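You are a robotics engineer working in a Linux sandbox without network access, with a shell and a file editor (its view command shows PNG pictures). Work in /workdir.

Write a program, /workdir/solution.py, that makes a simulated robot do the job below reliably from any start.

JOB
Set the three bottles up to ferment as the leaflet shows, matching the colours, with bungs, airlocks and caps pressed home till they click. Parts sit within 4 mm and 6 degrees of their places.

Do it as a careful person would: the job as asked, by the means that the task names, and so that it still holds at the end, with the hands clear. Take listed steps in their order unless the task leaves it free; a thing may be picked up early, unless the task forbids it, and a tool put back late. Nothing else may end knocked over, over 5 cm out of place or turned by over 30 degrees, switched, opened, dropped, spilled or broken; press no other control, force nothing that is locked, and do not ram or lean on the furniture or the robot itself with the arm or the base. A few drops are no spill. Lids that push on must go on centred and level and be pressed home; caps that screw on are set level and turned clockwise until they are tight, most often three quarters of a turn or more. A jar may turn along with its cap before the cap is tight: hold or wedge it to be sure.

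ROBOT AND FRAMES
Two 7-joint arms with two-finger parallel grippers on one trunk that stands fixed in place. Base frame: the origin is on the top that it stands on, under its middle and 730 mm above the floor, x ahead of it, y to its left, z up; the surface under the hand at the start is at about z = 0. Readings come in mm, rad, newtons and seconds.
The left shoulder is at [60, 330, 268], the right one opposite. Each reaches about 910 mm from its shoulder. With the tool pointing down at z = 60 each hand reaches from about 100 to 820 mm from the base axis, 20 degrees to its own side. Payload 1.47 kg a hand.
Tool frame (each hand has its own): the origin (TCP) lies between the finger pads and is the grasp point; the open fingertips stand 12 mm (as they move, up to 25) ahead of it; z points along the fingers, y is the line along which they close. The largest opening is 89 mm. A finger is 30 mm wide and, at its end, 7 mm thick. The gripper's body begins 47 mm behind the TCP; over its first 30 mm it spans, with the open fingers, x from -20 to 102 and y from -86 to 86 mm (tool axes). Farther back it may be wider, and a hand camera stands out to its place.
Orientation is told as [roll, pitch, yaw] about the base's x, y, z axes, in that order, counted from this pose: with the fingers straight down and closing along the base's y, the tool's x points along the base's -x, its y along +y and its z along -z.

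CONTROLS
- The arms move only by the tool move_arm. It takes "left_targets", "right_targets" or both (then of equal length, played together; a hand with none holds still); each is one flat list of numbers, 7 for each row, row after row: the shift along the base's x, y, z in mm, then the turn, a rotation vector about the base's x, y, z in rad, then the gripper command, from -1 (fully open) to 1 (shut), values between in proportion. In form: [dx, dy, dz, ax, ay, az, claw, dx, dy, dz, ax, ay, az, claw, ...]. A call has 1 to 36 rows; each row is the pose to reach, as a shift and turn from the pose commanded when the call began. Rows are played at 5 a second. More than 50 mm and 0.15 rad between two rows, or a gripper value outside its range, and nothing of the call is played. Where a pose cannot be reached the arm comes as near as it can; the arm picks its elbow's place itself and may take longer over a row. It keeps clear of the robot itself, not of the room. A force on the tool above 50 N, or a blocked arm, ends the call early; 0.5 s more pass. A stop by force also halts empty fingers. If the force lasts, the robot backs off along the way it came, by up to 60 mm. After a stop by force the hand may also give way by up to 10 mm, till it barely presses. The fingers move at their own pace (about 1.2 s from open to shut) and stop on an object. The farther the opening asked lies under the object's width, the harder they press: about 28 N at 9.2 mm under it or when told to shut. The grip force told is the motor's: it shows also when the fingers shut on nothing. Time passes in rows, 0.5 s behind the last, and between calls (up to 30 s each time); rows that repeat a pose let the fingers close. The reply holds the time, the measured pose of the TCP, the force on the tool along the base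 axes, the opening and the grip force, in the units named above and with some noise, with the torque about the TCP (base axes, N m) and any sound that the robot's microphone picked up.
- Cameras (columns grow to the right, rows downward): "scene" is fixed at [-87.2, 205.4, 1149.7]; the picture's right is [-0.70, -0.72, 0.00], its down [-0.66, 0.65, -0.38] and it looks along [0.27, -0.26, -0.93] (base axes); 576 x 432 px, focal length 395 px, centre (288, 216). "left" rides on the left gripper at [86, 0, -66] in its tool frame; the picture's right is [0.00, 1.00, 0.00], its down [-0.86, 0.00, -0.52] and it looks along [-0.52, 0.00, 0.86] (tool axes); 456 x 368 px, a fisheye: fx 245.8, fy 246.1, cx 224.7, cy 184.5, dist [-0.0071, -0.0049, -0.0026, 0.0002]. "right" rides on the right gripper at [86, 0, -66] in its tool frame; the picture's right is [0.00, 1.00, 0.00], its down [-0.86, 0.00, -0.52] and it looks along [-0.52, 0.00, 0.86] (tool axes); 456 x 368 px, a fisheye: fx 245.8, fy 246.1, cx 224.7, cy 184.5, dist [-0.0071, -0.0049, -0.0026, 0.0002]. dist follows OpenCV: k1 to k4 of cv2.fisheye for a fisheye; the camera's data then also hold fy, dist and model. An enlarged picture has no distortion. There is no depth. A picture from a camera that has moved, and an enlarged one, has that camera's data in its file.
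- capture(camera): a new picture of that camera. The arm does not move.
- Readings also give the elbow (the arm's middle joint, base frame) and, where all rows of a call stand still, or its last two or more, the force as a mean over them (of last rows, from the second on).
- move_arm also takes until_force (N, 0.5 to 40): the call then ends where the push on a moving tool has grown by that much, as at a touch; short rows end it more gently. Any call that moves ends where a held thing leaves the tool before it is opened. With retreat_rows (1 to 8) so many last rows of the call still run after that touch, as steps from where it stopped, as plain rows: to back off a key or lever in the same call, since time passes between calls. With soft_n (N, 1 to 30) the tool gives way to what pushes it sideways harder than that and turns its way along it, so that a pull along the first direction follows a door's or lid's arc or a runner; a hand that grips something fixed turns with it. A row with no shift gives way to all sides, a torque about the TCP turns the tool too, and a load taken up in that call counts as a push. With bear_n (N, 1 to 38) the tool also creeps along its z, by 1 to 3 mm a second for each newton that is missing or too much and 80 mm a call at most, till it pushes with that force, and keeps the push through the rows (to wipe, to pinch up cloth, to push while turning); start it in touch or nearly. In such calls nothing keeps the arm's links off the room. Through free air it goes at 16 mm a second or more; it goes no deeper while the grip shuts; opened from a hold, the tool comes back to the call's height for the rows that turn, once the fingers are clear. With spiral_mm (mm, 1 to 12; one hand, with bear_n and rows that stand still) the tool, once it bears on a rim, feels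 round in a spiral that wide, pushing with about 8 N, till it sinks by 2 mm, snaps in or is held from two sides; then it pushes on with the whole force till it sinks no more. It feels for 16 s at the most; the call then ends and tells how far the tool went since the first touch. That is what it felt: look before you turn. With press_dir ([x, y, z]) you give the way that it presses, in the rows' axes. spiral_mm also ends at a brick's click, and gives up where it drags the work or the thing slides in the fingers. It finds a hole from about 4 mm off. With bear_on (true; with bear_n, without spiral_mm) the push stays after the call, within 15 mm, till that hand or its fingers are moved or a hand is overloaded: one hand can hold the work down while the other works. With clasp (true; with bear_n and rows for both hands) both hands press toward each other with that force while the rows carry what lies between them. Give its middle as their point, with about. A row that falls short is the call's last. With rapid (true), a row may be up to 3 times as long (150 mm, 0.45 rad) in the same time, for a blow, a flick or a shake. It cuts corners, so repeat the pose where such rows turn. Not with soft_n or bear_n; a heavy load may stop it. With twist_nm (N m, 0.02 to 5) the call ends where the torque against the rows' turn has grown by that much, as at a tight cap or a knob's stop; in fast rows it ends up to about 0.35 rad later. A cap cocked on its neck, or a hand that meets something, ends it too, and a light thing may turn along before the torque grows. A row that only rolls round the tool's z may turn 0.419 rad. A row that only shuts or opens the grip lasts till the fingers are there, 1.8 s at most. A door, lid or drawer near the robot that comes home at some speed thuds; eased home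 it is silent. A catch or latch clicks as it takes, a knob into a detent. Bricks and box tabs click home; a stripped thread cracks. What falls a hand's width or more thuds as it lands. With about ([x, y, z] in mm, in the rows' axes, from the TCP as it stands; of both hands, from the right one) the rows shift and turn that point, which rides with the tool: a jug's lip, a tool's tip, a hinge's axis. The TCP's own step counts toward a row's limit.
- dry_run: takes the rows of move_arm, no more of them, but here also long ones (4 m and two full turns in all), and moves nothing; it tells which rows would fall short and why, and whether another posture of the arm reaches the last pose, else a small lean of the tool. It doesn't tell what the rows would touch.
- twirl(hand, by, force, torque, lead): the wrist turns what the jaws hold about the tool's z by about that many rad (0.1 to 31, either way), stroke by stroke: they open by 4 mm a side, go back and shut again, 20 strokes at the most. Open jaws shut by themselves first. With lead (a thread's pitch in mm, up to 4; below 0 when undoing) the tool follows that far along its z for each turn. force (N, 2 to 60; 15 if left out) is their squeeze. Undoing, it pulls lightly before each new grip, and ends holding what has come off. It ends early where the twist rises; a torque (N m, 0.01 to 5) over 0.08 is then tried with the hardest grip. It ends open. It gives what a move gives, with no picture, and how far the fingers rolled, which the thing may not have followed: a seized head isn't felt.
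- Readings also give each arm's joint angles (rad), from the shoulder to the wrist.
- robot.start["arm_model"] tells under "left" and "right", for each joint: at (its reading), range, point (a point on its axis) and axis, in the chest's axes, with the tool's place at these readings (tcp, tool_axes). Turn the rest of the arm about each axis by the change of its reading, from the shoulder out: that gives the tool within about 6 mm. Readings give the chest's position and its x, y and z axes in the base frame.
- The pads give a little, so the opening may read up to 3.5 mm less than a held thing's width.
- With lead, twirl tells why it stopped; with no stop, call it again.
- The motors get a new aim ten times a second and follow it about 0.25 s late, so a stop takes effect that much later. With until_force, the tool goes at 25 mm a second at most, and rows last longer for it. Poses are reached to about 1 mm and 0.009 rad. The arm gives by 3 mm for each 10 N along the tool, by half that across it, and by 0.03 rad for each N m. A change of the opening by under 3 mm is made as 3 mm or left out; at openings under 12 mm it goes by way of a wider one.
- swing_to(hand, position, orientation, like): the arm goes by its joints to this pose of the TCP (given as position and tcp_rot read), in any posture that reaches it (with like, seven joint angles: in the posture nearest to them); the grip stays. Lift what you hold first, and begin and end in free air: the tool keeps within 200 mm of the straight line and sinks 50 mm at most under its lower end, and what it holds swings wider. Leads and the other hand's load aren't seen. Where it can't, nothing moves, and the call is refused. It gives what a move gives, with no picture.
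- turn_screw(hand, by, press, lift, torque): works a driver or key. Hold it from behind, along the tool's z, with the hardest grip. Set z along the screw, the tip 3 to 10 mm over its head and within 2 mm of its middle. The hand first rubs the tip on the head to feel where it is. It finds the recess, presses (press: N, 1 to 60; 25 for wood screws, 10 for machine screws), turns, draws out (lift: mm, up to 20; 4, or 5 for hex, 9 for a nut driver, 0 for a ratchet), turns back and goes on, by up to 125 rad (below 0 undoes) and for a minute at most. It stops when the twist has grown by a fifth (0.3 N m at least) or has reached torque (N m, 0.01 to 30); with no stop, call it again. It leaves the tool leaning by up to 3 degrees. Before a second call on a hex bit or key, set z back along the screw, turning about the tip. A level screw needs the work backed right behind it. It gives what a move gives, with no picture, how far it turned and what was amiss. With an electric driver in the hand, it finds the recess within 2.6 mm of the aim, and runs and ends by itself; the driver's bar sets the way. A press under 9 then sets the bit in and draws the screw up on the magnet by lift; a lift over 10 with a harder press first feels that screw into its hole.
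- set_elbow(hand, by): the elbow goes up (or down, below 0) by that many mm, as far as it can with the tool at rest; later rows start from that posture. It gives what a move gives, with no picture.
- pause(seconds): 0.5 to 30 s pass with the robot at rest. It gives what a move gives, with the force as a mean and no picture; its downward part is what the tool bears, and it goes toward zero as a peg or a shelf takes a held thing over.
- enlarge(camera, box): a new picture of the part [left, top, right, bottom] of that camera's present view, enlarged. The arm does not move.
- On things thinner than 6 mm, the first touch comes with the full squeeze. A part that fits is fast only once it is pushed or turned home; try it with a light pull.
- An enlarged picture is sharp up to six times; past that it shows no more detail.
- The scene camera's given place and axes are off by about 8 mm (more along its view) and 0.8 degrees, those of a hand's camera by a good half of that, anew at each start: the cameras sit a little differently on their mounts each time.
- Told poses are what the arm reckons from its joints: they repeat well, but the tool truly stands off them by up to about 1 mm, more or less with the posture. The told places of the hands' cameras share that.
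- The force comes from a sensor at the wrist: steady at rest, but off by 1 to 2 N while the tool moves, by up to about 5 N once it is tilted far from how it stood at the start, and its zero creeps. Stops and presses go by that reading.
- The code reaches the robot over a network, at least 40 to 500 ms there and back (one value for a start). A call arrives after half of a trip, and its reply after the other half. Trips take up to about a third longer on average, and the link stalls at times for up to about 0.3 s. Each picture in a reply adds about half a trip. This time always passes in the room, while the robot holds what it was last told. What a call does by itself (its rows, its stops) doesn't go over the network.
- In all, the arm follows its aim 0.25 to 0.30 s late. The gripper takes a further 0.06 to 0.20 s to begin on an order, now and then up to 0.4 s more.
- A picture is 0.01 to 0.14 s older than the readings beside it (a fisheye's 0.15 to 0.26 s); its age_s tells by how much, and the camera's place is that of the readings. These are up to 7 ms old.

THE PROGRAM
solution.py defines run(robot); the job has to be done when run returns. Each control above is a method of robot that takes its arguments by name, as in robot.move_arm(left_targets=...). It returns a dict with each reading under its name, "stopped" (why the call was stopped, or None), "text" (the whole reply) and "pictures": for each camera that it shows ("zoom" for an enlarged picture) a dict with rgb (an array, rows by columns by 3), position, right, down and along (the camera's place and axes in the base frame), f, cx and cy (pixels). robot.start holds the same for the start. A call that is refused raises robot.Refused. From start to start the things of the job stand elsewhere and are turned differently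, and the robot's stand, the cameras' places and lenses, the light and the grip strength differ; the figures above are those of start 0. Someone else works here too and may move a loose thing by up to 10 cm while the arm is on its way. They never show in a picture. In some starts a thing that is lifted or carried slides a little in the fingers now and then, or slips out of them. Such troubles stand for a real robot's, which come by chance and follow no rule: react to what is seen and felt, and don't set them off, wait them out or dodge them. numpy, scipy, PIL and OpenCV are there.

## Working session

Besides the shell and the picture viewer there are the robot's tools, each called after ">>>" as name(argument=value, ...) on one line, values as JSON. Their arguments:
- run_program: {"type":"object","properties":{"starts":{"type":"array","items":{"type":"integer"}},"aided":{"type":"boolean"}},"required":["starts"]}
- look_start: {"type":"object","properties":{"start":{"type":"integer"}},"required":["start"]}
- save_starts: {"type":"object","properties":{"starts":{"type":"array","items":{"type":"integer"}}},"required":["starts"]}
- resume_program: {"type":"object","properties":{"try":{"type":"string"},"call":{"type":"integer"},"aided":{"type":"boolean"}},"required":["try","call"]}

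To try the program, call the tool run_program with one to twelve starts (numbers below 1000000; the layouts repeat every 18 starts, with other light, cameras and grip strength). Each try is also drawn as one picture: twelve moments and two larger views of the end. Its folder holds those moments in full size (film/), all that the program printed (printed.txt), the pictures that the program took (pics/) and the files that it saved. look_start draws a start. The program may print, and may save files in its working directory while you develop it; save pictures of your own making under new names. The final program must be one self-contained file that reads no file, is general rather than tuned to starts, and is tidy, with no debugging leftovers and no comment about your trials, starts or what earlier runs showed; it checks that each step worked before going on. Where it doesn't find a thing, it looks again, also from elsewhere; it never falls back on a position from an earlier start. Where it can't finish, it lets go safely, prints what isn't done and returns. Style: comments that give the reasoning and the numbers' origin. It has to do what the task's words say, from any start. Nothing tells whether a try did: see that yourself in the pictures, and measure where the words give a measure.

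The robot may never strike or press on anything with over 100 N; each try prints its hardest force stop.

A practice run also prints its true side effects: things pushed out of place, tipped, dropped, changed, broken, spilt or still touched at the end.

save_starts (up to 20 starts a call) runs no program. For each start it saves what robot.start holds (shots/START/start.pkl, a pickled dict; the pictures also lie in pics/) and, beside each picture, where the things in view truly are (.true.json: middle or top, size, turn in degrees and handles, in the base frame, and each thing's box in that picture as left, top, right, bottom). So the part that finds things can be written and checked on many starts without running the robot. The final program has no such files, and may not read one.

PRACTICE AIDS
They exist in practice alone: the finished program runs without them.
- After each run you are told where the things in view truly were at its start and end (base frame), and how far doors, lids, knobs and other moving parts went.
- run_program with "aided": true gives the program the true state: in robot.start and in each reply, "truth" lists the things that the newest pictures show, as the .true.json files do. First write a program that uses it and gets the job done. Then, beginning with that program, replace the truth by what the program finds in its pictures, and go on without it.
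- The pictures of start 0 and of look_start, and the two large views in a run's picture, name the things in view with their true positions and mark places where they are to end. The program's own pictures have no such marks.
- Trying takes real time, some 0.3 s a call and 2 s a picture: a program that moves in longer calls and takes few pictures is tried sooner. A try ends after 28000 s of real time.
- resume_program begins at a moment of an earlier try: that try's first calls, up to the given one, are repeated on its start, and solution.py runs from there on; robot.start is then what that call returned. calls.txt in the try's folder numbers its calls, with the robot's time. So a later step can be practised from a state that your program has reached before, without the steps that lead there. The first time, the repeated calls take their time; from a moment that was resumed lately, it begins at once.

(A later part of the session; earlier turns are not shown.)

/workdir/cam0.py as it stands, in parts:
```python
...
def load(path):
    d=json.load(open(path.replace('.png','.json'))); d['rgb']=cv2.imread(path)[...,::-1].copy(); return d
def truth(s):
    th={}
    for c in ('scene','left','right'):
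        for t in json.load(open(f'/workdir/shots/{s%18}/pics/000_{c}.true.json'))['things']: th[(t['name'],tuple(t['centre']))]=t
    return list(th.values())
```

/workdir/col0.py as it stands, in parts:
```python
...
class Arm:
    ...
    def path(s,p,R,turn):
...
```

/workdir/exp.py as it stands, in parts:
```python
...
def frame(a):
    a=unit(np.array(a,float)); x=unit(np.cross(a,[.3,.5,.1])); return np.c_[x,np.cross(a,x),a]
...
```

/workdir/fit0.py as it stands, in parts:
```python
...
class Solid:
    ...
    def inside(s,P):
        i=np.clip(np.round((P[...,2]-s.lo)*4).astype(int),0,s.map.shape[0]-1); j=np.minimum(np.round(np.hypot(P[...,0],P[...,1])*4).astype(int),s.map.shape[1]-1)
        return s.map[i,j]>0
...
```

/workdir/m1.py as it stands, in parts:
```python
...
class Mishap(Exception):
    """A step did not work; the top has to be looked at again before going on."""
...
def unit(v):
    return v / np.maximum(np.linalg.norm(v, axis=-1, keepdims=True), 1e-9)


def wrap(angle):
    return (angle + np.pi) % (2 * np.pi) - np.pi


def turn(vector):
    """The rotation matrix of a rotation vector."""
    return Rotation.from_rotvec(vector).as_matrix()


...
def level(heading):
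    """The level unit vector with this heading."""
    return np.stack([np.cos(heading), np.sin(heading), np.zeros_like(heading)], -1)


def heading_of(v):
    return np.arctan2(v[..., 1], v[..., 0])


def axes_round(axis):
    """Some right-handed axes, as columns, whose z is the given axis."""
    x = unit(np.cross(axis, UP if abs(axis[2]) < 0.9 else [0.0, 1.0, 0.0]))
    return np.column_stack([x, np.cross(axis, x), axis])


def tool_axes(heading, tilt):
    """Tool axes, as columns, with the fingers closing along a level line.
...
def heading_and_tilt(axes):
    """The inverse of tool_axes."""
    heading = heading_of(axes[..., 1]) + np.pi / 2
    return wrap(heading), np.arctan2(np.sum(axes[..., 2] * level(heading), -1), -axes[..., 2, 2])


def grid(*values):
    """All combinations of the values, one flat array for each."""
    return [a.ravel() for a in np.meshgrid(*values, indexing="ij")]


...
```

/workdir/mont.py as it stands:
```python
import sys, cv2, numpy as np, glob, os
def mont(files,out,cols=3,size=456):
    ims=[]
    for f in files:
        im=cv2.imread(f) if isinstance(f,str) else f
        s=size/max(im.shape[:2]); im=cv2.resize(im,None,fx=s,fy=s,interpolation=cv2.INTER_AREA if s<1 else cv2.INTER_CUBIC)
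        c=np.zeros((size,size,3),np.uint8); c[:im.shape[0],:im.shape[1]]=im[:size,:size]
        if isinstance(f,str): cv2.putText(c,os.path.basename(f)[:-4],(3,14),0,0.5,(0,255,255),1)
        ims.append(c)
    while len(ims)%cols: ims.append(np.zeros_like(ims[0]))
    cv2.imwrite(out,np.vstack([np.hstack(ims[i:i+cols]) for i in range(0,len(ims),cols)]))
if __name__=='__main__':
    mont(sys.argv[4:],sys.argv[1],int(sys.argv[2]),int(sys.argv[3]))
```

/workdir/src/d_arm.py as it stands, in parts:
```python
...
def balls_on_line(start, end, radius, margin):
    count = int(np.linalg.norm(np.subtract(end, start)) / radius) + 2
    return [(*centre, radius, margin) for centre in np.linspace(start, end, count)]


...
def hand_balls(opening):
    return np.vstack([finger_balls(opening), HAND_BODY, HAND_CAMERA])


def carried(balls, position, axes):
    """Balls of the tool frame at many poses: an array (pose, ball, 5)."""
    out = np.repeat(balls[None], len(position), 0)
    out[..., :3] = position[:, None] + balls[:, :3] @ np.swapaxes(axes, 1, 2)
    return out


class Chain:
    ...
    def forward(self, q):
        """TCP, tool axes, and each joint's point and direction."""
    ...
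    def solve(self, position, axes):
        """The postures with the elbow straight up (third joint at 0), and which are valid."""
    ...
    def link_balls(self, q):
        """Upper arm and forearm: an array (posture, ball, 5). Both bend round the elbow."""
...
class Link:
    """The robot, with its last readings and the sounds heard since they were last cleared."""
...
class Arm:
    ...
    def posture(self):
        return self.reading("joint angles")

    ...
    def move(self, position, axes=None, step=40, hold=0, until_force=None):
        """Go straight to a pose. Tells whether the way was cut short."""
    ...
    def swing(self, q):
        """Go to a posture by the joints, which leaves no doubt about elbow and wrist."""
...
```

```bash
cd /workdir/src && cat > b_things.py <<'EOF'
# ---------------------------------------------------------------------------- the things

class Shape:
    """A solid of revolution round z, given by its profile of (radius, height) corners."""

    def __init__(self, *corners):
        self.profile = np.array(corners, float)
        self.radius, self.length = self.profile.max(0)
        self.sides = np.roll(self.profile, -1, 0) - self.profile
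        self.normals = unit(self.sides[:, ::-1] * [1, -1])
        # A raster of the section, four cells a mm and shrunk by one, tells what is inside.
        raster = np.zeros((int(self.length * 4) + 17, int(self.radius * 4) + 9), np.uint8)
        cv2.fillPoly(raster, [np.int32((self.profile + [0, 2]) * 64)], 1, shift=4)
        self.raster = cv2.erode(raster, np.ones((3, 3), np.uint8))

    def contains(self, points):
        rows, columns = self.raster.shape
        row = np.clip(np.round((points[..., 2] + 2) * 4), 0, rows - 1)
        column = np.minimum(np.round(np.hypot(points[..., 0], points[..., 1]) * 4), columns - 1)
        return self.raster[row.astype(int), column.astype(int)] > 0

    def outline(self, eye, gap=1.5):
        """Points and normals of the outline that is seen from the eye, in the shape's frame."""
        out, bearing = np.hypot(*eye[:2]), heading_of(eye)
        found = []  # rows of radius, height, angle, radial normal, axial normal
        for i, (corner, side, normal) in enumerate(zip(self.profile, self.sides, self.normals)):
            if corner[0] > 0:  # a corner shows where just one of its two faces is in view
                angle = np.linspace(0, 2 * np.pi, int(6.3 * corner[0] / gap) + 4, endpoint=False)
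                sight = np.column_stack([out * np.cos(angle - bearing), 0 * angle + eye[2]])
                before, after = (sight - corner) @ self.normals[i - 1], (sight - corner) @ normal
                shown = before * after < 0
                mixed = np.outer(abs(after), self.normals[i - 1]) + np.outer(abs(before), normal)
                found.append(np.column_stack([np.tile(corner, (len(angle), 1)), angle,
                                              unit(mixed)])[shown])
            if abs(normal[0]) > 1e-6 and corner[0] + side[0] / 2 > 0:  # a flank turns away
                cos = (corner[0] - normal[1] * (eye[2] - corner[1]) / normal[0]) / (out + 1e-6)
                if abs(cos) < 1:
                    seen_length = np.linalg.norm(side) * out / np.hypot(out, eye[2] - corner[1])
                    count = int(seen_length / gap) + 1
                    share, sign = grid((np.arange(count) + 0.5) / count, [-1, 1])
                    found.append(np.column_stack([corner + np.outer(share, side),
                                                  bearing + sign * np.arccos(cos),
                                                  np.tile(normal, (2 * count, 1))]))
        radius, height, angle, radial, axial = np.vstack(found).T
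        points = level(angle) * radius[:, None] + np.outer(height, UP)
        normals = level(angle) * radial[:, None] + np.outer(axial, UP)
        size = np.hypot(2 * self.radius, self.length)
        rays = points[:, None] + unit(eye - points)[:, None] * np.arange(-size, size, 2)[:, None]
        free = ~self.contains(rays).any(1)
        return points[free], normals[free]


def turned(*corners):
    """A solid shape from its outer corners, bottom first."""
    return Shape((0, corners[0][1]), *corners, (0, corners[-1][1]))


@dataclass(eq=False)
class Kind:
    name: str
    family: str
    shape: Shape
    cue: str                # what sets it off from its surroundings in a picture
    drums: tuple            # (radius, from, to): cylinders that enclose it
    held_at: tuple = (0, 0)  # the stretch of its axis that the pads may grip


def bottle_kind(wine, neck):
    return Kind(f"{wine} bottle", "bottle",
                turned((31, 0), (31, 95), (26.7, 111), (neck, 128), (neck, 150)), wine,
                ((31, 0, 113), (26, 113, 128), (neck, 128, 150)), (131, 150))


def bung_kind(colour, head):
    return Kind(f"{colour} bung", "bung",
                turned((head - 4.5, 0), (head - 3.2, 5), (head - 3.2, 14), (head, 14), (head, 30)),
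                colour, ((head - 3.2, 0, 14), (head, 14, 30)), (14, 30))


# The leaflet's colours, from the tray's left end to its right.
COLOURS = ("purple", "yellow", "green")
BOTTLES = [bottle_kind("plum", 19), bottle_kind("cider", 16.7), bottle_kind("gooseberry", 14.8)]
BUNGS = [bung_kind("purple", 19), bung_kind("yellow", 17), bung_kind("green", 15)]
AIRLOCK = Kind("airlock", "airlock",
               turned((2.6, 0), (4.3, 3), (4.3, 22), (12, 22), (16, 26), (16, 77)), "white",
               ((4.3, 0, 22), (16, 22, 77)), (26, 77))
FLOAT = Kind("float", "float", turned((11, 0), (11, 47)), "blue", ((11, 0, 47),), (0, 47))
CAP = Kind("cap", "cap", turned((19.3, 0), (19.3, 15)), "red", ((19.3, 0, 15),), (0, 15))
RINGS = [Kind(f"{colour} ring", "ring",
              Shape((32.1, 0), (37.9, 0), (37.9, 25), (35.1, 25), (32.1, 22)), colour, ())
         for colour in COLOURS]

TRAY_TOP = 18.0
RING_PITCH = 105.0


@dataclass(eq=False)
class Part:
    """A thing of some kind: the middle of its bottom end, and its axis toward the top end."""
    kind: Kind
    origin: np.ndarray
    axis: np.ndarray = field(default_factory=UP.copy)

    def at(self, height):
        return self.origin + self.axis * height

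    @property
    def middle(self):
        return self.at(self.kind.shape.length / 2)

    def moved(self, shift=(0, 0, 0), twist=(0, 0, 0)):
        """The same thing shifted, and turned round its middle."""
        axis = turn(twist) @ self.axis
        origin = self.middle + shift - axis * self.kind.shape.length / 2
        return replace(self, origin=origin, axis=axis)

    def into(self, position, axes):
        """The same thing as told in a tool's frame."""
        return replace(self, origin=(self.origin - position) @ axes, axis=self.axis @ axes)

    def out_of(self, position, axes):
        """The inverse of into."""
        return replace(self, origin=position + axes @ self.origin, axis=axes @ self.axis)

    def balls(self, margin):
        """Balls round its drums, for a thing that is carried."""
        out = []
        for radius, low, high in self.kind.drums:
            inset = min(radius * 0.6, (high - low) / 2)
            out += balls_on_line(self.at(low + inset), self.at(high - inset), radius, margin)
        return np.array(out)


EOF
cat > c_view.py <<'EOF'
# ---------------------------------------------------------------------------- pictures

# Hue, its spread (degrees) and the least saturation of each colour, once the picture has
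# been divided by the grey of the bare top.
HUES = {"purple": (288, 22, 0.25), "yellow": (46, 9, 0.5), "green": (116, 24, 0.25),
        "red": (6, 8, 0.3), "blue": (209, 14, 0.25)}


def ramp(value, low, high):
    return np.clip((value - low) / (high - low), 0, 1)


def sample(image, pixels):
    """An image's values at many places, interpolated."""
    flat = np.float32(pixels).reshape(-1, 2)
    padded = np.zeros((-(-len(flat) // 1024) * 1024 or 1024, 2), np.float32)
    padded[:len(flat)] = flat
    out = cv2.remap(image, padded.reshape(-1, 1024, 2), None, cv2.INTER_LINEAR,
                    borderMode=cv2.BORDER_REPLICATE)
    return out.reshape(len(padded), -1)[:len(flat)].reshape(pixels.shape[:-1] + image.shape[2:])


class View:
    """A picture of a hand's camera (a fisheye) or an enlarged part of one (a pinhole)."""

    def __init__(self, picture, arm, robot_balls=None):
        self.rgb, self.arm, self.robot_balls = picture["rgb"], arm, robot_balls
        self.size = np.array(self.rgb.shape[1::-1])
        self.told_place = np.array(picture["position"], float)
        u, _, vt = np.linalg.svd(np.array([picture[k] for k in ("right", "down", "along")]).T)
        self.told_axes = u @ vt
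        self.focal = np.array([picture["f"], picture.get("fy", picture["f"])])
        self.centre = np.array([picture["cx"], picture["cy"]]) - 0.5
        self.bend = [*picture["dist"][::-1], 1] if picture.get("model") == "fisheye" else None
        self.maps = {}
        self.remount(arm.mount)

    def remount(self, mount):
        self.eye = self.told_place + self.told_axes @ mount[:3]
        self.axes = self.told_axes @ turn(mount[3:])

    def project(self, points):
        seen = (points - self.eye) @ self.axes
        if self.bend is None:
            return self.centre + self.focal * seen[..., :2] / np.maximum(seen[..., 2:], 1e-3)
        out = np.maximum(np.hypot(seen[..., :1], seen[..., 1:2]), 1e-9)
        angle = np.minimum(np.arctan2(out, seen[..., 2:]), 1.5)  # far outside the picture
        return self.centre + self.focal * seen[..., :2] / out * angle * np.polyval(self.bend,
                                                                                   angle ** 2)

    def holds(self, pixels, border=0):
        return ((pixels >= border) & (pixels <= self.size - 1 - border)).all(-1)

    @property
    def image(self):
        """The picture with the bare top at 1, which takes out the light's level and cast."""
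        if "image" not in self.maps:
            self.maps["image"] = cv2.GaussianBlur(np.float32(self.rgb / self.arm.grey), (0, 0), 0.8)
        return self.maps["image"]

    def cue(self, name):
        """How much each pixel looks like this, from 0 to 1."""
        if name not in self.maps:
            hue, saturation, value = cv2.split(cv2.cvtColor(self.image, cv2.COLOR_RGB2HSV))
            middle, spread, least = HUES[name]
            off = np.abs((hue - middle + 180) % 360 - 180)
            self.maps[name] = (ramp(off, 1.4 * spread, 0.8 * spread)
                               * ramp(saturation, 0.6 * least, 1.2 * least))
        return self.maps[name]

    def edges(self, points, normals, cue, reach):
        """Look for an edge within reach (mm) across each point of an outline.

        Gives the edge's pixel, the picture's direction across it divided by the pixels per
        mm, and a weight from 0 (no edge) to 1.
        """
        pixels = self.project(points)
        tangents = unit(np.cross(normals, points - self.eye))
        along = unit(self.project(points + 0.1 * tangents) - pixels)
        across = along[:, ::-1] * [1, -1]
        scale = np.sum((self.project(points + 0.1 * normals) - pixels) * across, 1) * 10
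        across, scale = across * np.sign(scale)[:, None], np.maximum(np.abs(scale), 1e-3)
        half = int(np.ceil(reach * np.median(scale))) + 4
        offsets = np.arange(-half, half + 1)
        line = pixels[:, None] + across[:, None] * offsets[:, None]
        colours = sum(sample(self.image, line + along[:, None] * a) for a in (-1.5, 0, 1.5)) / 3
        strength = np.linalg.norm(colours[:, 4:-2] - colours[:, 2:-4], axis=2)
        if cue == "white":
            light = colours.min(2)
            strength = np.maximum(light[:, 2:-4] - light[:, 4:-2], 0)
        elif cue == "glass":
            strength = strength * 2.5
        else:  # a change of colour counts only where the thing's own colour ends
            own = sample(self.cue(cue), line)
            strength = strength * np.maximum(own[:, :-6] - own[:, 6:], 0)
        offsets = offsets[3:-3]
        best = np.argmax(strength * np.exp(-(offsets / half) ** 2), 1).clip(1, len(offsets) - 2)
        left, peak, right = (strength[np.arange(len(points)), best + k] for k in (-1, 0, 1))
        fine = np.clip((left - right) / np.minimum(2 * (left - 2 * peak + right), -1e-9), -0.5, 0.5)
        return (pixels + across * (offsets[best] + fine)[:, None], across / scale[:, None],
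                np.minimum(peak / 0.08, 1))


def top_grey(views):
    """The colour of the bare top: the median over the middle of the work place."""
    x, y = grid(np.arange(150, 600, 10), np.arange(-350, 550, 10))
    colours = []
    for view in views:
        pixels = view.project(np.column_stack([x, y, 0 * x]))
        colours.append(sample(view.rgb, pixels[view.holds(pixels, 40)]))
    return np.median(np.vstack(colours), 0)


def adjust(misses, weights, state, spread, tolerance):
    """One robust Gauss-Newton step; the state is drawn to 0 with the given spreads."""
    miss = misses(state)
    slope = np.column_stack([(misses(state + 1e-3 * step) - miss) * 1e3
                             for step in np.diag(spread)])
    change = np.zeros(len(state))
    for _ in range(6):
        weight = weights / (1 + ((miss + slope @ change) / tolerance) ** 2) ** 2
        change = np.linalg.solve(slope.T @ (slope * weight[:, None]) + np.eye(len(state)),
                                 -slope.T @ (weight * miss) - state / spread)
    return state + change * spread


def sight_outline(part, view, reach, cue=None):
    """The part's outline in its own frame, and the edges that the view shows along it."""
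    axes = axes_round(part.axis)
    points, normals = part.kind.shape.outline((view.eye - part.origin) @ axes)
    points, normals = part.origin + points @ axes.T, normals @ axes.T
    shown = view.holds(view.project(points), 4)
    if shown.sum() < 5:
        return None
    return (points[shown], *view.edges(points[shown], normals[shown], cue or part.kind.cue, reach))


def calibrate(views, rings):
    """Fit the camera's mount and the rings' places to views from several sides and heights.

    Gives the mount, the rings, and the median distance of the edges from the outlines.
    """
    start = views[0].arm.mount

    def apply(state):
        for view in views:
            view.remount(start + state[:6])
        return state[6:].reshape(-1, 3)

    def misses(state):
        shifts = apply(state)
        return np.concatenate([np.sum((view.project(points + shifts[i]) - pixels) * across, 1)
                               for i, view, points, pixels, across, _ in seen])

    spread = np.array([5] * 3 + [DEGREE] * 3 + [8, 8, 0.01] * len(rings))
    state = np.zeros(len(spread))
    for reach in (10, 8, 6, 4, 3, 2, 1, 1):
        seen = []
        for i, (ring, shift) in enumerate(zip(rings, apply(state))):
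            for view in views:
                if sighting := sight_outline(ring.moved(shift), view, reach):
                    seen.append((i, view, sighting[0] - shift, *sighting[1:]))
        weights = np.concatenate([s[-1] for s in seen])
        state = adjust(misses, weights, state, spread, max(0.25, reach / 4))
    miss = np.median(np.abs(misses(state))[weights > 0.5])
    return start + state[:6], [ring.moved(s) for ring, s in zip(rings, apply(state))], miss


EOF
cat > e_world.py <<'EOF'
# ---------------------------------------------------------------------------- clearance

ROOMY = 30.0  # more clearance than this is of no further use


@dataclass
class Box:
    centre: np.ndarray
    half: tuple
    axes: np.ndarray = field(default_factory=lambda: np.eye(3))

    def distance(self, points):
        out = np.abs((points - self.centre) @ self.axes) - self.half
        return np.linalg.norm(np.maximum(out, 0), axis=-1) + np.minimum(out.max(-1), 0)


@dataclass
class Drum:
    """A cylinder, or with a bore a tube."""
    centre: np.ndarray
    axis: np.ndarray
    radius: float
    half: float
    bore: float = -np.inf

    def distance(self, points):
        offset = points - self.centre
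        along = offset @ self.axis
        out = np.sqrt(np.maximum(np.sum(offset ** 2, -1) - along ** 2, 0))
        out, along = np.maximum(out - self.radius, self.bore - out), np.abs(along) - self.half
        return (np.hypot(np.maximum(out, 0), np.maximum(along, 0))
                + np.minimum(np.maximum(out, along), 0))


@dataclass
class Ball:
    centre: np.ndarray
    radius: float

    def distance(self, points):
        return np.linalg.norm(points - self.centre, axis=-1) - self.radius


def column(place, radius, low, high, bore=-np.inf):
    return Drum(np.array([place[0], place[1], (low + high) / 2]), UP, radius, (high - low) / 2, bore)


def slab(top):
    """Everything under a height."""
    return Box(UP * (top - 500), (5000, 5000, 500))


def drums_of(parts):
    return [Drum(part.at((low + high) / 2), part.axis, radius, (high - low) / 2)
            for part in parts for radius, low, high in part.kind.drums]


def clearance(balls, obstacles):
    """For each pose of an array (pose, ball, 5), the least room beyond the wanted margins."""
    centres, need = balls[..., :3], balls[..., 3] + balls[..., 4]
    room = np.full(len(balls), ROOMY)
    middle = centres.mean(1)
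    extent = (np.linalg.norm(centres - middle[:, None], axis=2) + need).max(1)
    for obstacle in obstacles:
        near = obstacle.distance(middle) - extent < room
        if near.any():
            room[near] = np.minimum(room[near],
                                    (obstacle.distance(centres[near]) - need[near]).min(1))
    return room


def robot_obstacles(arm, other):
    """What of the robot is in an arm's way: the mast, the two feet and the other arm."""
    out = [Box(np.array([-30, 0, 75]), (75, 50, 75)), Box(np.array([-75, 0, 450]), (75, 40, 450))]
    for foot in (arm.chain.foot, other.chain.foot):
        out += [column(foot, 64, 0, 12), column(foot, 50, 0, 160), column(foot, 85, 160, 330)]
    coarse = carried(np.array([(0, 0, -30, 90, 0), (70, 0, -75, 45, 0), (0, 0, -130, 65, 0),
                               (0, 0, -210, 50, 0)]), other.position[None], other.axes[None])
    links = other.chain.link_balls(other.posture[None])
    return out + [Ball(ball[:3], ball[3] + 10) for ball in np.hstack([coarse, links])[0]]


def room_at(arm, q, balls, obstacles):
    """The clearance of the hand, given as balls, and of the links at some postures."""
    position, axes, _, _ = arm.chain.forward(q)
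    links = arm.chain.link_balls(q)[:, 4:]  # the upper arm rises from its own foot
    return np.minimum(clearance(carried(balls, position, axes), obstacles),
                      clearance(links, obstacles))


def polar_of(chain, q):
    """A posture as radius, bearing, height, heading against the bearing, and tilt."""
    position, axes = (a[0] for a in chain.forward(q[None])[:2])
    offset = position - chain.foot
    heading, tilt = heading_and_tilt(axes)
    bearing = heading_of(offset)
    return np.array([np.hypot(*offset[:2]), bearing, offset[2], wrap(heading - bearing), tilt])


def solve_polar(chain, rows):
    radius, bearing, height, heading, tilt = np.atleast_2d(rows).T
    position = chain.foot + level(bearing) * radius[:, None] + np.outer(height, UP)
    return chain.solve(position, tool_axes(bearing + heading, tilt))


def route(arm, goal, obstacles):
    """Postures that take the arm to the goal posture clear of the obstacles, or None.

    The way leads round the arm's own foot, and higher and nearer to it if it has to. The
    heading never passes 180 degrees against the bearing, where the last joint ends.
    """
    chain, start = arm.chain, arm.posture
    balls = hand_balls(max(arm.opening, arm.asked_opening))
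    if arm.load:
        balls = np.vstack([balls, arm.load.balls(5)])
    upright = arm.load is not None and arm.load.kind.family == "bottle"
    ends = polar_of(chain, start), polar_of(chain, goal)
    wanted = min(15, *(room_at(arm, np.array([start, goal]), balls, obstacles) - 4))
    ways = [[]]
    for height, farthest in ((0, 900), (330, 560), (400, 520), (470, 470), (540, 400)):
        for keep in (1,) if upright else (1, 0):
            raised = [np.array([np.clip(r, 240, farthest), bearing, max(z, height),
                                np.clip(heading, -2.6, 2.6), tilt * keep])
                      for r, bearing, z, heading, tilt in ends]
            ways += [raised[:1], raised[1:], raised]
    best, best_room = None, min(wanted, 0) - 3
    for way in ways:
        rows = []
        for a, b in zip([ends[0]] + way, way + [ends[1]]):
            # Short legs stay near the straight line, and keep a bottle in a tilted hand level.
            rolls = abs(b[3] - a[3]) * (upright and max(abs(a[4]), abs(b[4])) > 0.1)
            legs = int(max(abs(b[1] - a[1]) / 0.9, rolls / 0.8)) + 1
            rows += list(np.linspace(a, b, legs + 1)[1:])
        stops, valid = solve_polar(chain, rows)
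        if not valid[:-1].all():
            continue
        stops[-1] = goal
        passed = np.vstack([np.linspace(a, b, int(np.abs(b - a).max() / 0.06) + 2)
                            for a, b in zip([start, *stops], stops)])
        if upright and (chain.forward(passed)[1] @ arm.load.axis)[:, 2].min() < np.cos(20 * DEGREE):
            continue
        room = room_at(arm, passed, balls, obstacles).min()
        if room > best_room:
            best, best_room = stops, room
        if room >= wanted:
            break
    return best


EOF
cat > f_find.py <<'EOF'
# ---------------------------------------------------------------------------- finding

CELL = 3.0  # of the plan views, which cover all of the top that a hand can reach
PLAN_X, PLAN_Y = np.arange(0, 810, CELL), np.arange(-780, 810, CELL)


def plan_points(height):
    x, y = np.meshgrid(PLAN_X, PLAN_Y, indexing="ij")
    return np.dstack([x, y, np.full(x.shape, float(height))])


def plan_view(views, cue, height):
    """The mean of a cue over the views at each point of a level plane."""
    points = plan_points(height)
    total, count = 0, 0.5
    for view in views:
        pixels = view.project(points)
        shown = view.holds(pixels)
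        total, count = total + sample(view.cue(cue), pixels) * shown, count + shown
    return np.float32(total / count)


def find_rings(views):
    """The three rings, as the best row of their colours at the tray's pitch."""
    offsets = np.arange(-15, 16) * CELL
    band = np.float32(np.abs(np.hypot(*np.meshgrid(offsets, offsets)) - 35) < 5)
    scores = [cv2.filter2D(plan_view(views, colour, TRAY_TOP + 20), -1, band / band.sum())
              for colour in COLOURS]
    best = (0, None, None)
    for heading in np.arange(0, 360, 2) * DEGREE:
        step = level(heading) * RING_PITCH
        di, dj = np.round(step[:2] / CELL).astype(int)
        row = np.roll(scores[0], (di, dj), (0, 1)) * scores[1] * np.roll(scores[2], (-di, -dj), (0, 1))
        i, j = np.unravel_index(row.argmax(), row.shape)
        if row[i, j] > best[0]:
            best = (row[i, j], np.array([PLAN_X[i], PLAN_Y[j], TRAY_TOP + 1]), step)
    score, middle, step = best
    if score < 0.1 ** 3:
        raise Mishap("the tray's rings are not to be seen")
    return [Part(kind, middle + step * k) for kind, k in zip(RINGS, (-1, 0, 1))]


EOF
cat > h_job.py <<'EOF'
# ---------------------------------------------------------------------------- the job

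# Poses round an arm's own foot as radius, bearing, height, heading and tilt (degrees), for
# the left arm; the right arm's are mirrored. The camera looks straight down at tilt 31 and
# back toward the foot at tilt 0. At 370 the hand clears everything on the top.
SURVEY = [(330, bearing, 370, 0, 31) for bearing in (-60, -25, 10)] + \
         [(330, bearing, 370, 0, 0) for bearing in (15, -15, -50)]
OUTER_SURVEY = [(330, 50, 370, 0, 31), (330, 55, 370, 0, 0)]  # no wall stands on the left
PARKED = {"left": (280, 60, 450, 0, 0), "right": (250, 5, 480, 0, 0)}


class Job:
    def __init__(self, robot):
        self.link = Link(robot)
        self.arms = self.left, self.right = Arm(self.link, "left"), Arm(self.link, "right")
        self.fixed = [slab(290)]  # till the top has been seen, anything may stand on it
        self.rings = []

    def other(self, arm):
        return self.right if arm is self.left else self.left

    def obstacles(self, arm):
        return self.fixed + robot_obstacles(arm, self.other(arm))

    def polar_posture(self, arm, pose):
        mirror = 1 if arm is self.left else -1
        q, valid = solve_polar(arm.chain, np.multiply(pose, [1, mirror * DEGREE, 1, DEGREE, DEGREE]))
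        return q[0]

    def travel(self, arm, goal):
        stops = route(arm, goal, self.obstacles(arm))
        if stops is None:
            raise Mishap(f"no clear way for the {arm.name} arm")
        for q in stops:
            if arm.swing(q):
                raise Mishap(f"the {arm.name} arm was stopped on its way")

    def park(self, arm):
        self.travel(arm, self.polar_posture(arm, PARKED[arm.name]))

    def capture(self, arm):
        """A whole picture, once the arm has been still for longer than a picture's age."""
        arm.move(arm.position)
        picture = self.link.call("capture", camera=arm.name)["pictures"][arm.name]
        return View(picture, arm, np.vstack([self.left.balls(), self.right.balls()]))

    def enlarge(self, view, points):
        """An enlarged picture round these points; the camera must not have moved since."""
        pixels = view.project(points)
        low = np.clip(np.floor(pixels.min(0)), 0, view.size - 20)
        high = np.clip(np.ceil(pixels.max(0)), low + 20, view.size)
        reply = self.link.call("enlarge", camera=view.arm.name, box=[int(v) for v in (*low, *high)])
        return View(reply["pictures"]["zoom"], view.arm, view.robot_balls)

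    def sweep(self, arm):
        views = []
        for pose in SURVEY + (OUTER_SURVEY if arm is self.left else []):
            self.travel(arm, self.polar_posture(arm, pose))
            views.append(self.capture(arm))
        if arm.grey is None:
            arm.grey = top_grey(views)
        return views

    def calibrate(self, arm):
        """Turn the hand over the nearest ring at two heights: only a true mount fits all views."""
        ring = min(self.rings, key=lambda r: np.linalg.norm(r.origin - arm.chain.foot))
        offset = ring.origin - arm.chain.foot
        radius = np.clip(np.hypot(*offset[:2]), 260, 560)
        whole, close = [], []
        for height, headings in ((330, (-120, 0, 120)), (200, (150, 50, -50, -150))):
            for heading in headings:
                q, _ = solve_polar(arm.chain, [radius, heading_of(offset), height, heading * DEGREE, 0])
                self.travel(arm, q[0])
                whole.append(self.capture(arm))
                close.append(self.enlarge(whole[-1], corners_round(ring.middle, (55, 55, 20))))
        arm.mount, (ring,), miss = calibrate(close, [ring])
        print(arm.name, arm.mount.round(4), ring.origin, miss)
        return whole, close

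    def look_round(self):
        for arm in self.arms:
            arm.move(arm.position + UP * max(0, 380 - arm.position[2]))
        self.park(self.right)
        self.data = {}
        for arm in self.arms:
            views = self.sweep(arm)
            if not self.rings:
                self.rings = find_rings(views)
            middle = self.rings[1].origin
            self.fixed = [slab(160), Box(middle + [430, 0, 0], (300, 2000, 270))]
            self.data[arm.name] = (views, *self.calibrate(arm))
            self.park(arm)


def corners_round(centre, half):
    return centre + np.column_stack(grid([-1, 1], [-1, 1], [-1, 1])) * half


EOF
cd /workdir && cat > build.py <<'EOF'
import sys,glob
s=''.join(open(f).read() for f in sorted(glob.glob('/workdir/src/*.py'))).rstrip()+'\n'
open('/workdir/prog.py','w').write(s)
if len(sys.argv)>1 and sys.argv[1]!='final': s+='\n\n'+open(sys.argv[1]).read()
if len(sys.argv)>1: open('/workdir/solution.py','w').write(s)
EOF
cat > tail_col.py <<'EOF'
import pickle,time
def run(robot):
    log=[]; pics=[]; truth={}
    call=Link.call
    def c(self,control,**a):
        t=time.time(); r=call(self,control,**a)
        for th in r.get('truth',[]): truth[(th['name'],tuple(np.round(np.array(th['centre'])/8)))]=th
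        if control=='swing_to':
            h=a['hand']; log.append(f"swing {h} t={r['t']} real={time.time()-t:.1f} dp={np.round(np.array(r[h+'_position'])-a['position'],1)} dq={np.round(np.array(r[h+'_joint angles'])-a['like'],2)} {r['stopped']}")
        return r
    Link.call=c
    vi=View.__init__
    def v(self,picture,arm,b=None): vi(self,picture,arm,b); self.picture=picture
    View.__init__=v
    j=Job(robot)
    try: j.look_round()
    finally:
        open('log.txt','w').write('\n'.join(log))
        D={h:[[(x.picture,x.robot_balls) for x in vs] for vs in d] for h,d in j.data.items()}
        pickle.dump(dict(views=D,start={k:v for k,v in robot.start.items() if k!='pictures'},truth=list(truth.values()),mount={a.name:a.mount for a in j.arms},grey={a.name:a.grey for a in j.arms}),open('data.pkl','wb'))
EOF
python3 build.py tail_col.py && python3 - <<'EOF'
import sys; sys.path.insert(0,'/workdir')
from prog import *
import pickle,time
np.set_printoptions(suppress=True,precision=2,linewidth=200)
D=pickle.load(open('/workdir/runs/009_start0/data.pkl','rb')); print(D.keys(), type(D['survey']), type(D['cal']))
class R:
    start=D['start']; Refused=Exception
j=Job(R)
for a in j.arms:
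    for pose in SURVEY+OUTER_SURVEY+[PARKED[a.name]]:
        q=j.polar_posture(a,pose); t=time.time(); r=route(a,q,j.obstacles(a)); print(a.name,pose,q,None if r is None else len(r),round(time.time()-t,2))
EOF
```

```text
dict_keys(['survey', 'cal', 'obj', 'start', 'tray', 'layout']) <class 'list'> <class 'list'>
left (330, -60, 370, 0, 31) [ 1.05 -0.95  0.    2.57  0.    0.98 -0.  ] 1 0.01
left (330, -25, 370, 0, 31) [ 0.44 -0.95  0.    2.57  0.    0.98 -0.  ] 1 0.01
left (330, 10, 370, 0, 31) [-0.18 -0.95  0.    2.57  0.    0.98 -0.  ] 1 0.01
left (330, 15, 370, 0, 0) [-0.26 -0.49  0.    2.09 -0.    1.54 -0.  ] 1 0.01
left (330, -15, 370, 0, 0) [ 0.26 -0.49  0.    2.09 -0.    1.54 -0.  ] 1 0.01
left (330, -50, 370, 0, 0) [ 0.87 -0.49  0.    2.09 -0.    1.54 -0.  ] 1 0.01
left (330, 50, 370, 0, 31) [-0.87 -0.95  0.    2.57  0.    0.98 -0.  ] 2 0.01
left (330, 55, 370, 0, 0) [-0.96 -0.49  0.    2.09 -0.    1.54 -0.  ] 2 0.01
left (280, 60, 450, 0, 0) [-1.05 -0.56  0.    1.91 -0.    1.8  -0.  ] 2 0.01
right (330, -60, 370, 0, 31) [ 1.05 -0.95  0.    2.57  0.    0.98 -0.  ] 2 0.01
right (330, -25, 370, 0, 31) [ 0.44 -0.95  0.    2.57  0.    0.98 -0.  ] 1 0.01
right (330, 10, 370, 0, 31) [-0.17 -0.95  0.    2.57  0.    0.98 -0.  ] 1 0.01
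right (330, 15, 370, 0, 0) [-0.26 -0.49  0.    2.09 -0.    1.54 -0.  ] 1 0.01
right (330, -15, 370, 0, 0) [ 0.26 -0.49  0.    2.09 -0.    1.54 -0.  ] 1 0.01
right (330, -50, 370, 0, 0) [ 0.87 -0.49  0.    2.09 -0.    1.54 -0.  ] 2 0.01
right (330, 50, 370, 0, 31) [-0.87 -0.95  0.    2.57  0.    0.98 -0.  ] 1 0.01
right (330, 55, 370, 0, 0) [-0.96 -0.49  0.    2.09 -0.    1.54 -0.  ] 1 0.01
right (250, 5, 480, 0, 0) [-0.09 -0.6   0.    1.83 -0.    1.91 -0.  ] 1 0.01
```

>>> run_program(starts=[100], aided=true)

```text
start 100: the program ran to its end; ended at 118 s after 109 calls; force stops 0; side effects: none; picture: runs/014_start100/film.png
truly, at the start (base frame, mm): plum wine bottle middle [484.0, 314.0, 75.0], turned 108.0 degrees; airlock float middle [476.0, -23.0, 24.0], turned 20.0 degrees; cider bottle middle [289.0, 403.0, 75.0], turned 167.0 degrees; airlock float middle [266.0, 206.0, 24.0], turned -145.0 degrees; gooseberry wine bottle middle [616.0, 310.0, 75.0], turned -109.0 degrees; airlock float middle [227.0, 295.0, 24.0], turned -18.0 degrees; thermometer middle [319.0, -222.0, 84.0], turned -91.0 degrees; purple bung middle [220.0, 508.0, 15.0], turned -129.0 degrees; airlock middle [237.0, 129.0, 16.0], turned 37.0 degrees; dust cap middle [177.0, -248.0, 8.0], turned -118.0 degrees; yellow bung middle [173.0, 248.0, 15.0], turned 67.0 degrees; airlock middle [300.0, 58.0, 16.0], turned 145.0 degrees; dust cap middle [491.0, 136.0, 8.0], turned -26.0 degrees; green bung middle [344.0, 531.0, 15.0], turned -135.0 degrees; airlock middle [325.0, -277.0, 16.0], turned -137.0 degrees; dust cap middle [206.0, 8.0, 8.0], turned 7.0 degrees
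truly, at the end (base frame, mm): plum wine bottle middle [484.0, 314.0, 75.0], turned 108.0 degrees; airlock float middle [476.0, -23.0, 24.0], turned 20.0 degrees; cider bottle middle [289.0, 403.0, 75.0], turned 167.0 degrees; airlock float middle [266.0, 206.0, 24.0], turned -145.0 degrees; gooseberry wine bottle middle [616.0, 310.0, 75.0], turned -109.0 degrees; airlock float middle [227.0, 295.0, 24.0], turned -18.0 degrees; thermometer middle [319.0, -222.0, 84.0], turned -91.0 degrees; purple bung middle [220.0, 508.0, 15.0], turned -129.0 degrees; airlock middle [237.0, 129.0, 16.0], turned 37.0 degrees; dust cap middle [177.0, -248.0, 8.0], turned -118.0 degrees; yellow bung middle [173.0, 248.0, 15.0], turned 67.0 degrees; airlock middle [300.0, 58.0, 16.0], turned 145.0 degrees; dust cap middle [491.0, 136.0, 8.0], turned -26.0 degrees; green bung middle [344.0, 531.0, 15.0], turned -135.0 degrees; airlock middle [325.0, -277.0, 16.0], turned -137.0 degrees; dust cap middle [206.0, 8.0, 8.0], turned 7.0 degrees
left [-5.3720e-01  1.8059e+00 -1.1702e+00  1.0000e-03  3.5000e-03 -9.0000e-04] [390.15462365 305.1681023   18.99999118] 0.12805102528563517
right [-0.6596  0.9064  1.0268 -0.0044  0.0053  0.0021] [389.87332133  94.00051716  19.00000432] 0.08769806260480136
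```

```bash
cd /workdir && cut -c1-150 runs/014_start100/log.txt | head -24; cat > dl.py <<'EOF'
import pickle,glob,sys,time
from prog import *
from mont import mont
np.set_printoptions(suppress=True,precision=2,linewidth=200)
def load(path):
    D=pickle.load(open(path+'/data.pkl','rb'))
    class R:
        start=D['start']; Refused=Exception
    j=Job(R); j.truth=D['truth']; j.views=[]; j.close={}
    for a in j.arms:
        a.mount=D['mount'][a.name]; a.grey=D['grey'][a.name]
        s,w,c=[[View(p,a,b) for p,b in vs] for vs in D['views'][a.name]]
        j.views+=s+w; j.close[a.name]=c; a.survey=s; a.cal=w
    return j
def circles(v,balls,im,col=(0,255,255),k=1):
    for b in balls:
        d=np.linalg.norm(b[:3]-v.eye)
        if d<b[3]+5: continue
        u=v.project(b[:3]); cv2.circle(im,(int(u[0]*k),int(u[1]*k)),int(k*v.focal[0]*np.arcsin(b[3]/d)),col,1)
EOF
cat > t1.py <<'EOF'
from dl import *
j=load('runs/014_start100')
ims=[v.rgb[...,::-1].copy() for v in j.left.survey+j.right.survey+[j.right.cal[3],j.right.cal[6]]]
cv2.imwrite('v/a.png',np.vstack([np.hstack(ims[i:i+4]) for i in range(0,16,4)]))
EOF
python3 t1.py
```

```text
swing right t=5.5 real=1.8 dp=[0.4 0.2 0. ] dq=[ 0.02 -0.   -0.01  0.   -0.   -0.    0.  ] None
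swing left t=9.3 real=2.1 dp=[-0.2  0.2 -0.5] dq=[-0.03  0.    0.02 -0.    0.02  0.   -0.02] None
swing left t=11.8 real=0.7 dp=[-0.2  0.7 -0.4] dq=[-0.01 -0.    0.    0.    0.01  0.   -0.01] None
swing left t=14.4 real=0.7 dp=[-0.3  0.   0.6] dq=[ 0.01  0.   -0.   -0.01 -0.    0.01 -0.  ] None
swing left t=16.9 real=0.8 dp=[-0.2  0.1  0.1] dq=[ 0.01 -0.   -0.01  0.   -0.   -0.    0.  ] None
swing left t=19.4 real=0.7 dp=[ 0.1 -0.7 -0.2] dq=[-0.01 -0.    0.01  0.    0.   -0.   -0.  ] None
swing left t=22.8 real=1.0 dp=[ 0.6  1.1 -0.3] dq=[-0.03 -0.    0.02  0.    0.01 -0.   -0.01] None
swing left t=26.6 real=0.9 dp=[0.2 0.4 0.2] dq=[ 0.  0. -0. -0. -0.  0. -0.] None
swing left t=28.4 real=0.9 dp=[-0.6  0.5 -0.2] dq=[ 0.02 -0.   -0.01  0.   -0.02 -0.    0.01] None
swing left t=30.9 real=0.7 dp=[-0.2  0.5  0.5] dq=[-0.01  0.    0.01 -0.    0.01  0.   -0.01] None
swing left t=34.3 real=1.1 dp=[-0.5 -0.5 -0.4] dq=[ 0.01 -0.   -0.    0.   -0.    0.   -0.  ] None
swing left t=36.4 real=1.1 dp=[-0.4 -0.2  0.2] dq=[ 0.  0.  0. -0. -0.  0.  0.] None
swing left t=40.8 real=1.4 dp=[-0.4 -0.3 -0.3] dq=[-0.02  0.    0.02 -0.    0.01  0.   -0.01] None
swing left t=45.1 real=1.4 dp=[-0.5 -0.1  0. ] dq=[-0.04 -0.    0.03  0.    0.02 -0.   -0.02] None
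swing left t=47.8 real=0.7 dp=[ 0.3 -0.4 -0. ] dq=[ 0.01  0.   -0.01 -0.   -0.01  0.    0.  ] None
swing left t=51.8 real=1.2 dp=[ 0.1 -0.2 -0. ] dq=[-0.01  0.    0.01 -0.    0.   -0.   -0.  ] None
swing left t=56.0 real=1.2 dp=[ 0.1 -0.5 -0.2] dq=[ 0.04  0.   -0.04 -0.   -0.02 -0.    0.01] None
swing left t=60.0 real=1.2 dp=[ 0.  -0.5 -0.4] dq=[ 0.01  0.   -0.01 -0.   -0.   -0.   -0.  ] None
swing left t=63.8 real=1.1 dp=[-0.4  0.6  0.1] dq=[ 0.02 -0.   -0.02  0.   -0.01 -0.    0.01] None
swing left t=66.1 real=1.1 dp=[ 0.1 -0.1  0.1] dq=[ 0.01 -0.   -0.   -0.   -0.   -0.    0.01] None
swing right t=67.6 real=0.6 dp=[-0.3  0.3  0.1] dq=[-0.  0.  0. -0. -0.  0.  0.] None
swing right t=69.1 real=0.6 dp=[-0.3 -0.4  0.1] dq=[-0.02  0.    0.01 -0.01  0.02  0.01 -0.01] None
swing right t=71.8 real=0.7 dp=[ 0.5 -0.3  0.1] dq=[-0.01  0.    0.   -0.    0.01 -0.   -0.  ] None
swing right t=74.5 real=0.7 dp=[-0.6 -0.5  0.2] dq=[ 0.   -0.   -0.01 -0.   -0.    0.   -0.  ] None
```

View /workdir/v/a.png

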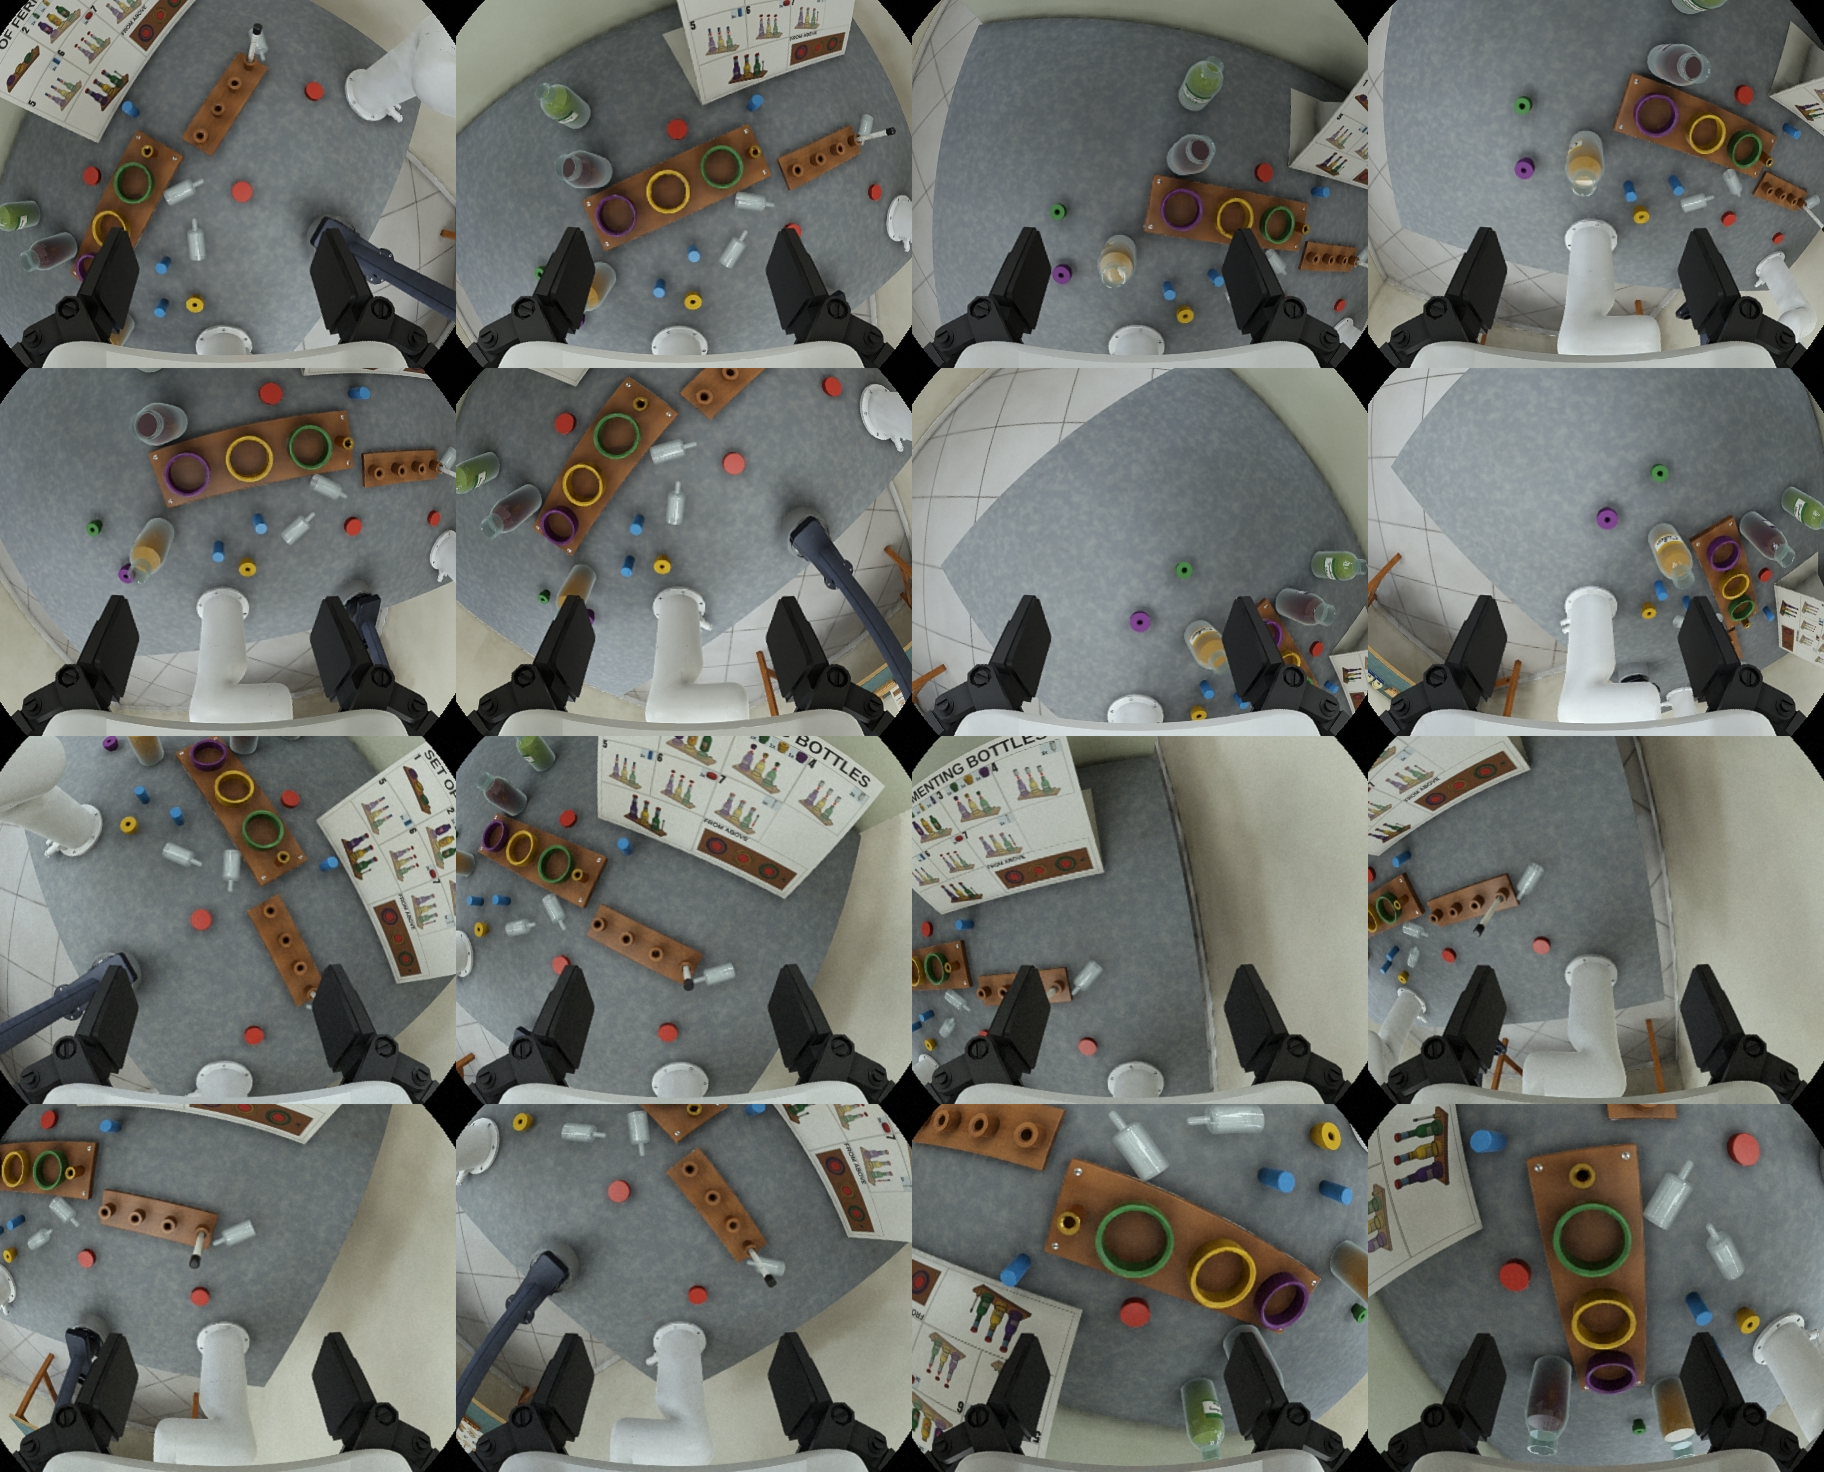

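```bash
cd /workdir && cat > t1.py <<'EOF'
from dl import *
j=load('runs/014_start100')
def ortho(views,z,x0,x1,y0,y1,res,step=50):
    X,Y=np.meshgrid(np.arange(x1,x0,-res),np.arange(y1,y0,-res),indexing='ij'); P=np.dstack([X,Y,0*X+z]); st=[]
    for v in views:
        u=v.project(P); c=sample(v.image,u); c[~(v.holds(u,3)&(u[...,1]<330 if v.bend else True))]=np.nan; c[c.max(-1)<0.3]=np.nan; st.append(c)
    im=np.uint8(np.clip(np.nan_to_num(np.nanmedian(st,0))*110,0,255))[...,::-1].copy()
    for x in range(int(np.ceil(x0/step))*step,x1,step): cv2.line(im,(0,int((x1-x)/res)),(8,int((x1-x)/res)),(0,255,255)); cv2.putText(im,str(x),(10,int((x1-x)/res)+4),0,.35,(0,255,255))
    for y in range(int(np.ceil(y0/step))*step,y1,step): cv2.line(im,(int((y1-y)/res),0),(int((y1-y)/res),8),(0,255,255)); cv2.putText(im,str(y),(int((y1-y)/res)-10,20),0,.35,(0,255,255))
    return im
import warnings; warnings.simplefilter('ignore')
a=ortho(j.views,0,-150,850,-650,1100,2,100)
b=ortho([v for v in j.views if np.hypot(*(v.eye[:2]-[360,50]))<330],18,230,480,-300,400,.8)
ims=[]
for v in (j.left.survey[0],j.right.survey[0],j.left.survey[4],j.right.survey[5]):
    im=v.rgb[...,::-1].copy(); circles(v,v.robot_balls,im)
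    for ob in robot_obstacles(j.left,j.right)[:8]:
        if isinstance(ob,Drum):
            for s in(-1,1):
                P=ob.centre+UP*ob.half*s+level(np.arange(0,6.3,.1))*ob.radius; cv2.polylines(im,[np.int32(v.project(P))],0,(0,0,255))
        else:
            for u in v.project(corners_round(ob.centre,ob.half)): cv2.circle(im,tuple(np.int32(u)),3,(0,0,255),-1)
    ims.append(im)
o=np.zeros((830,1790,3),np.uint8); o[:a.shape[0],:a.shape[1]]=a; o[510:510+b.shape[0],:b.shape[1]]=b
o[:736,878:]=np.vstack([np.hstack(ims[:2]),np.hstack(ims[2:])])
cv2.imwrite('v/a.png',o)
EOF
python3 t1.py && echo ok
```

```text
ok
```

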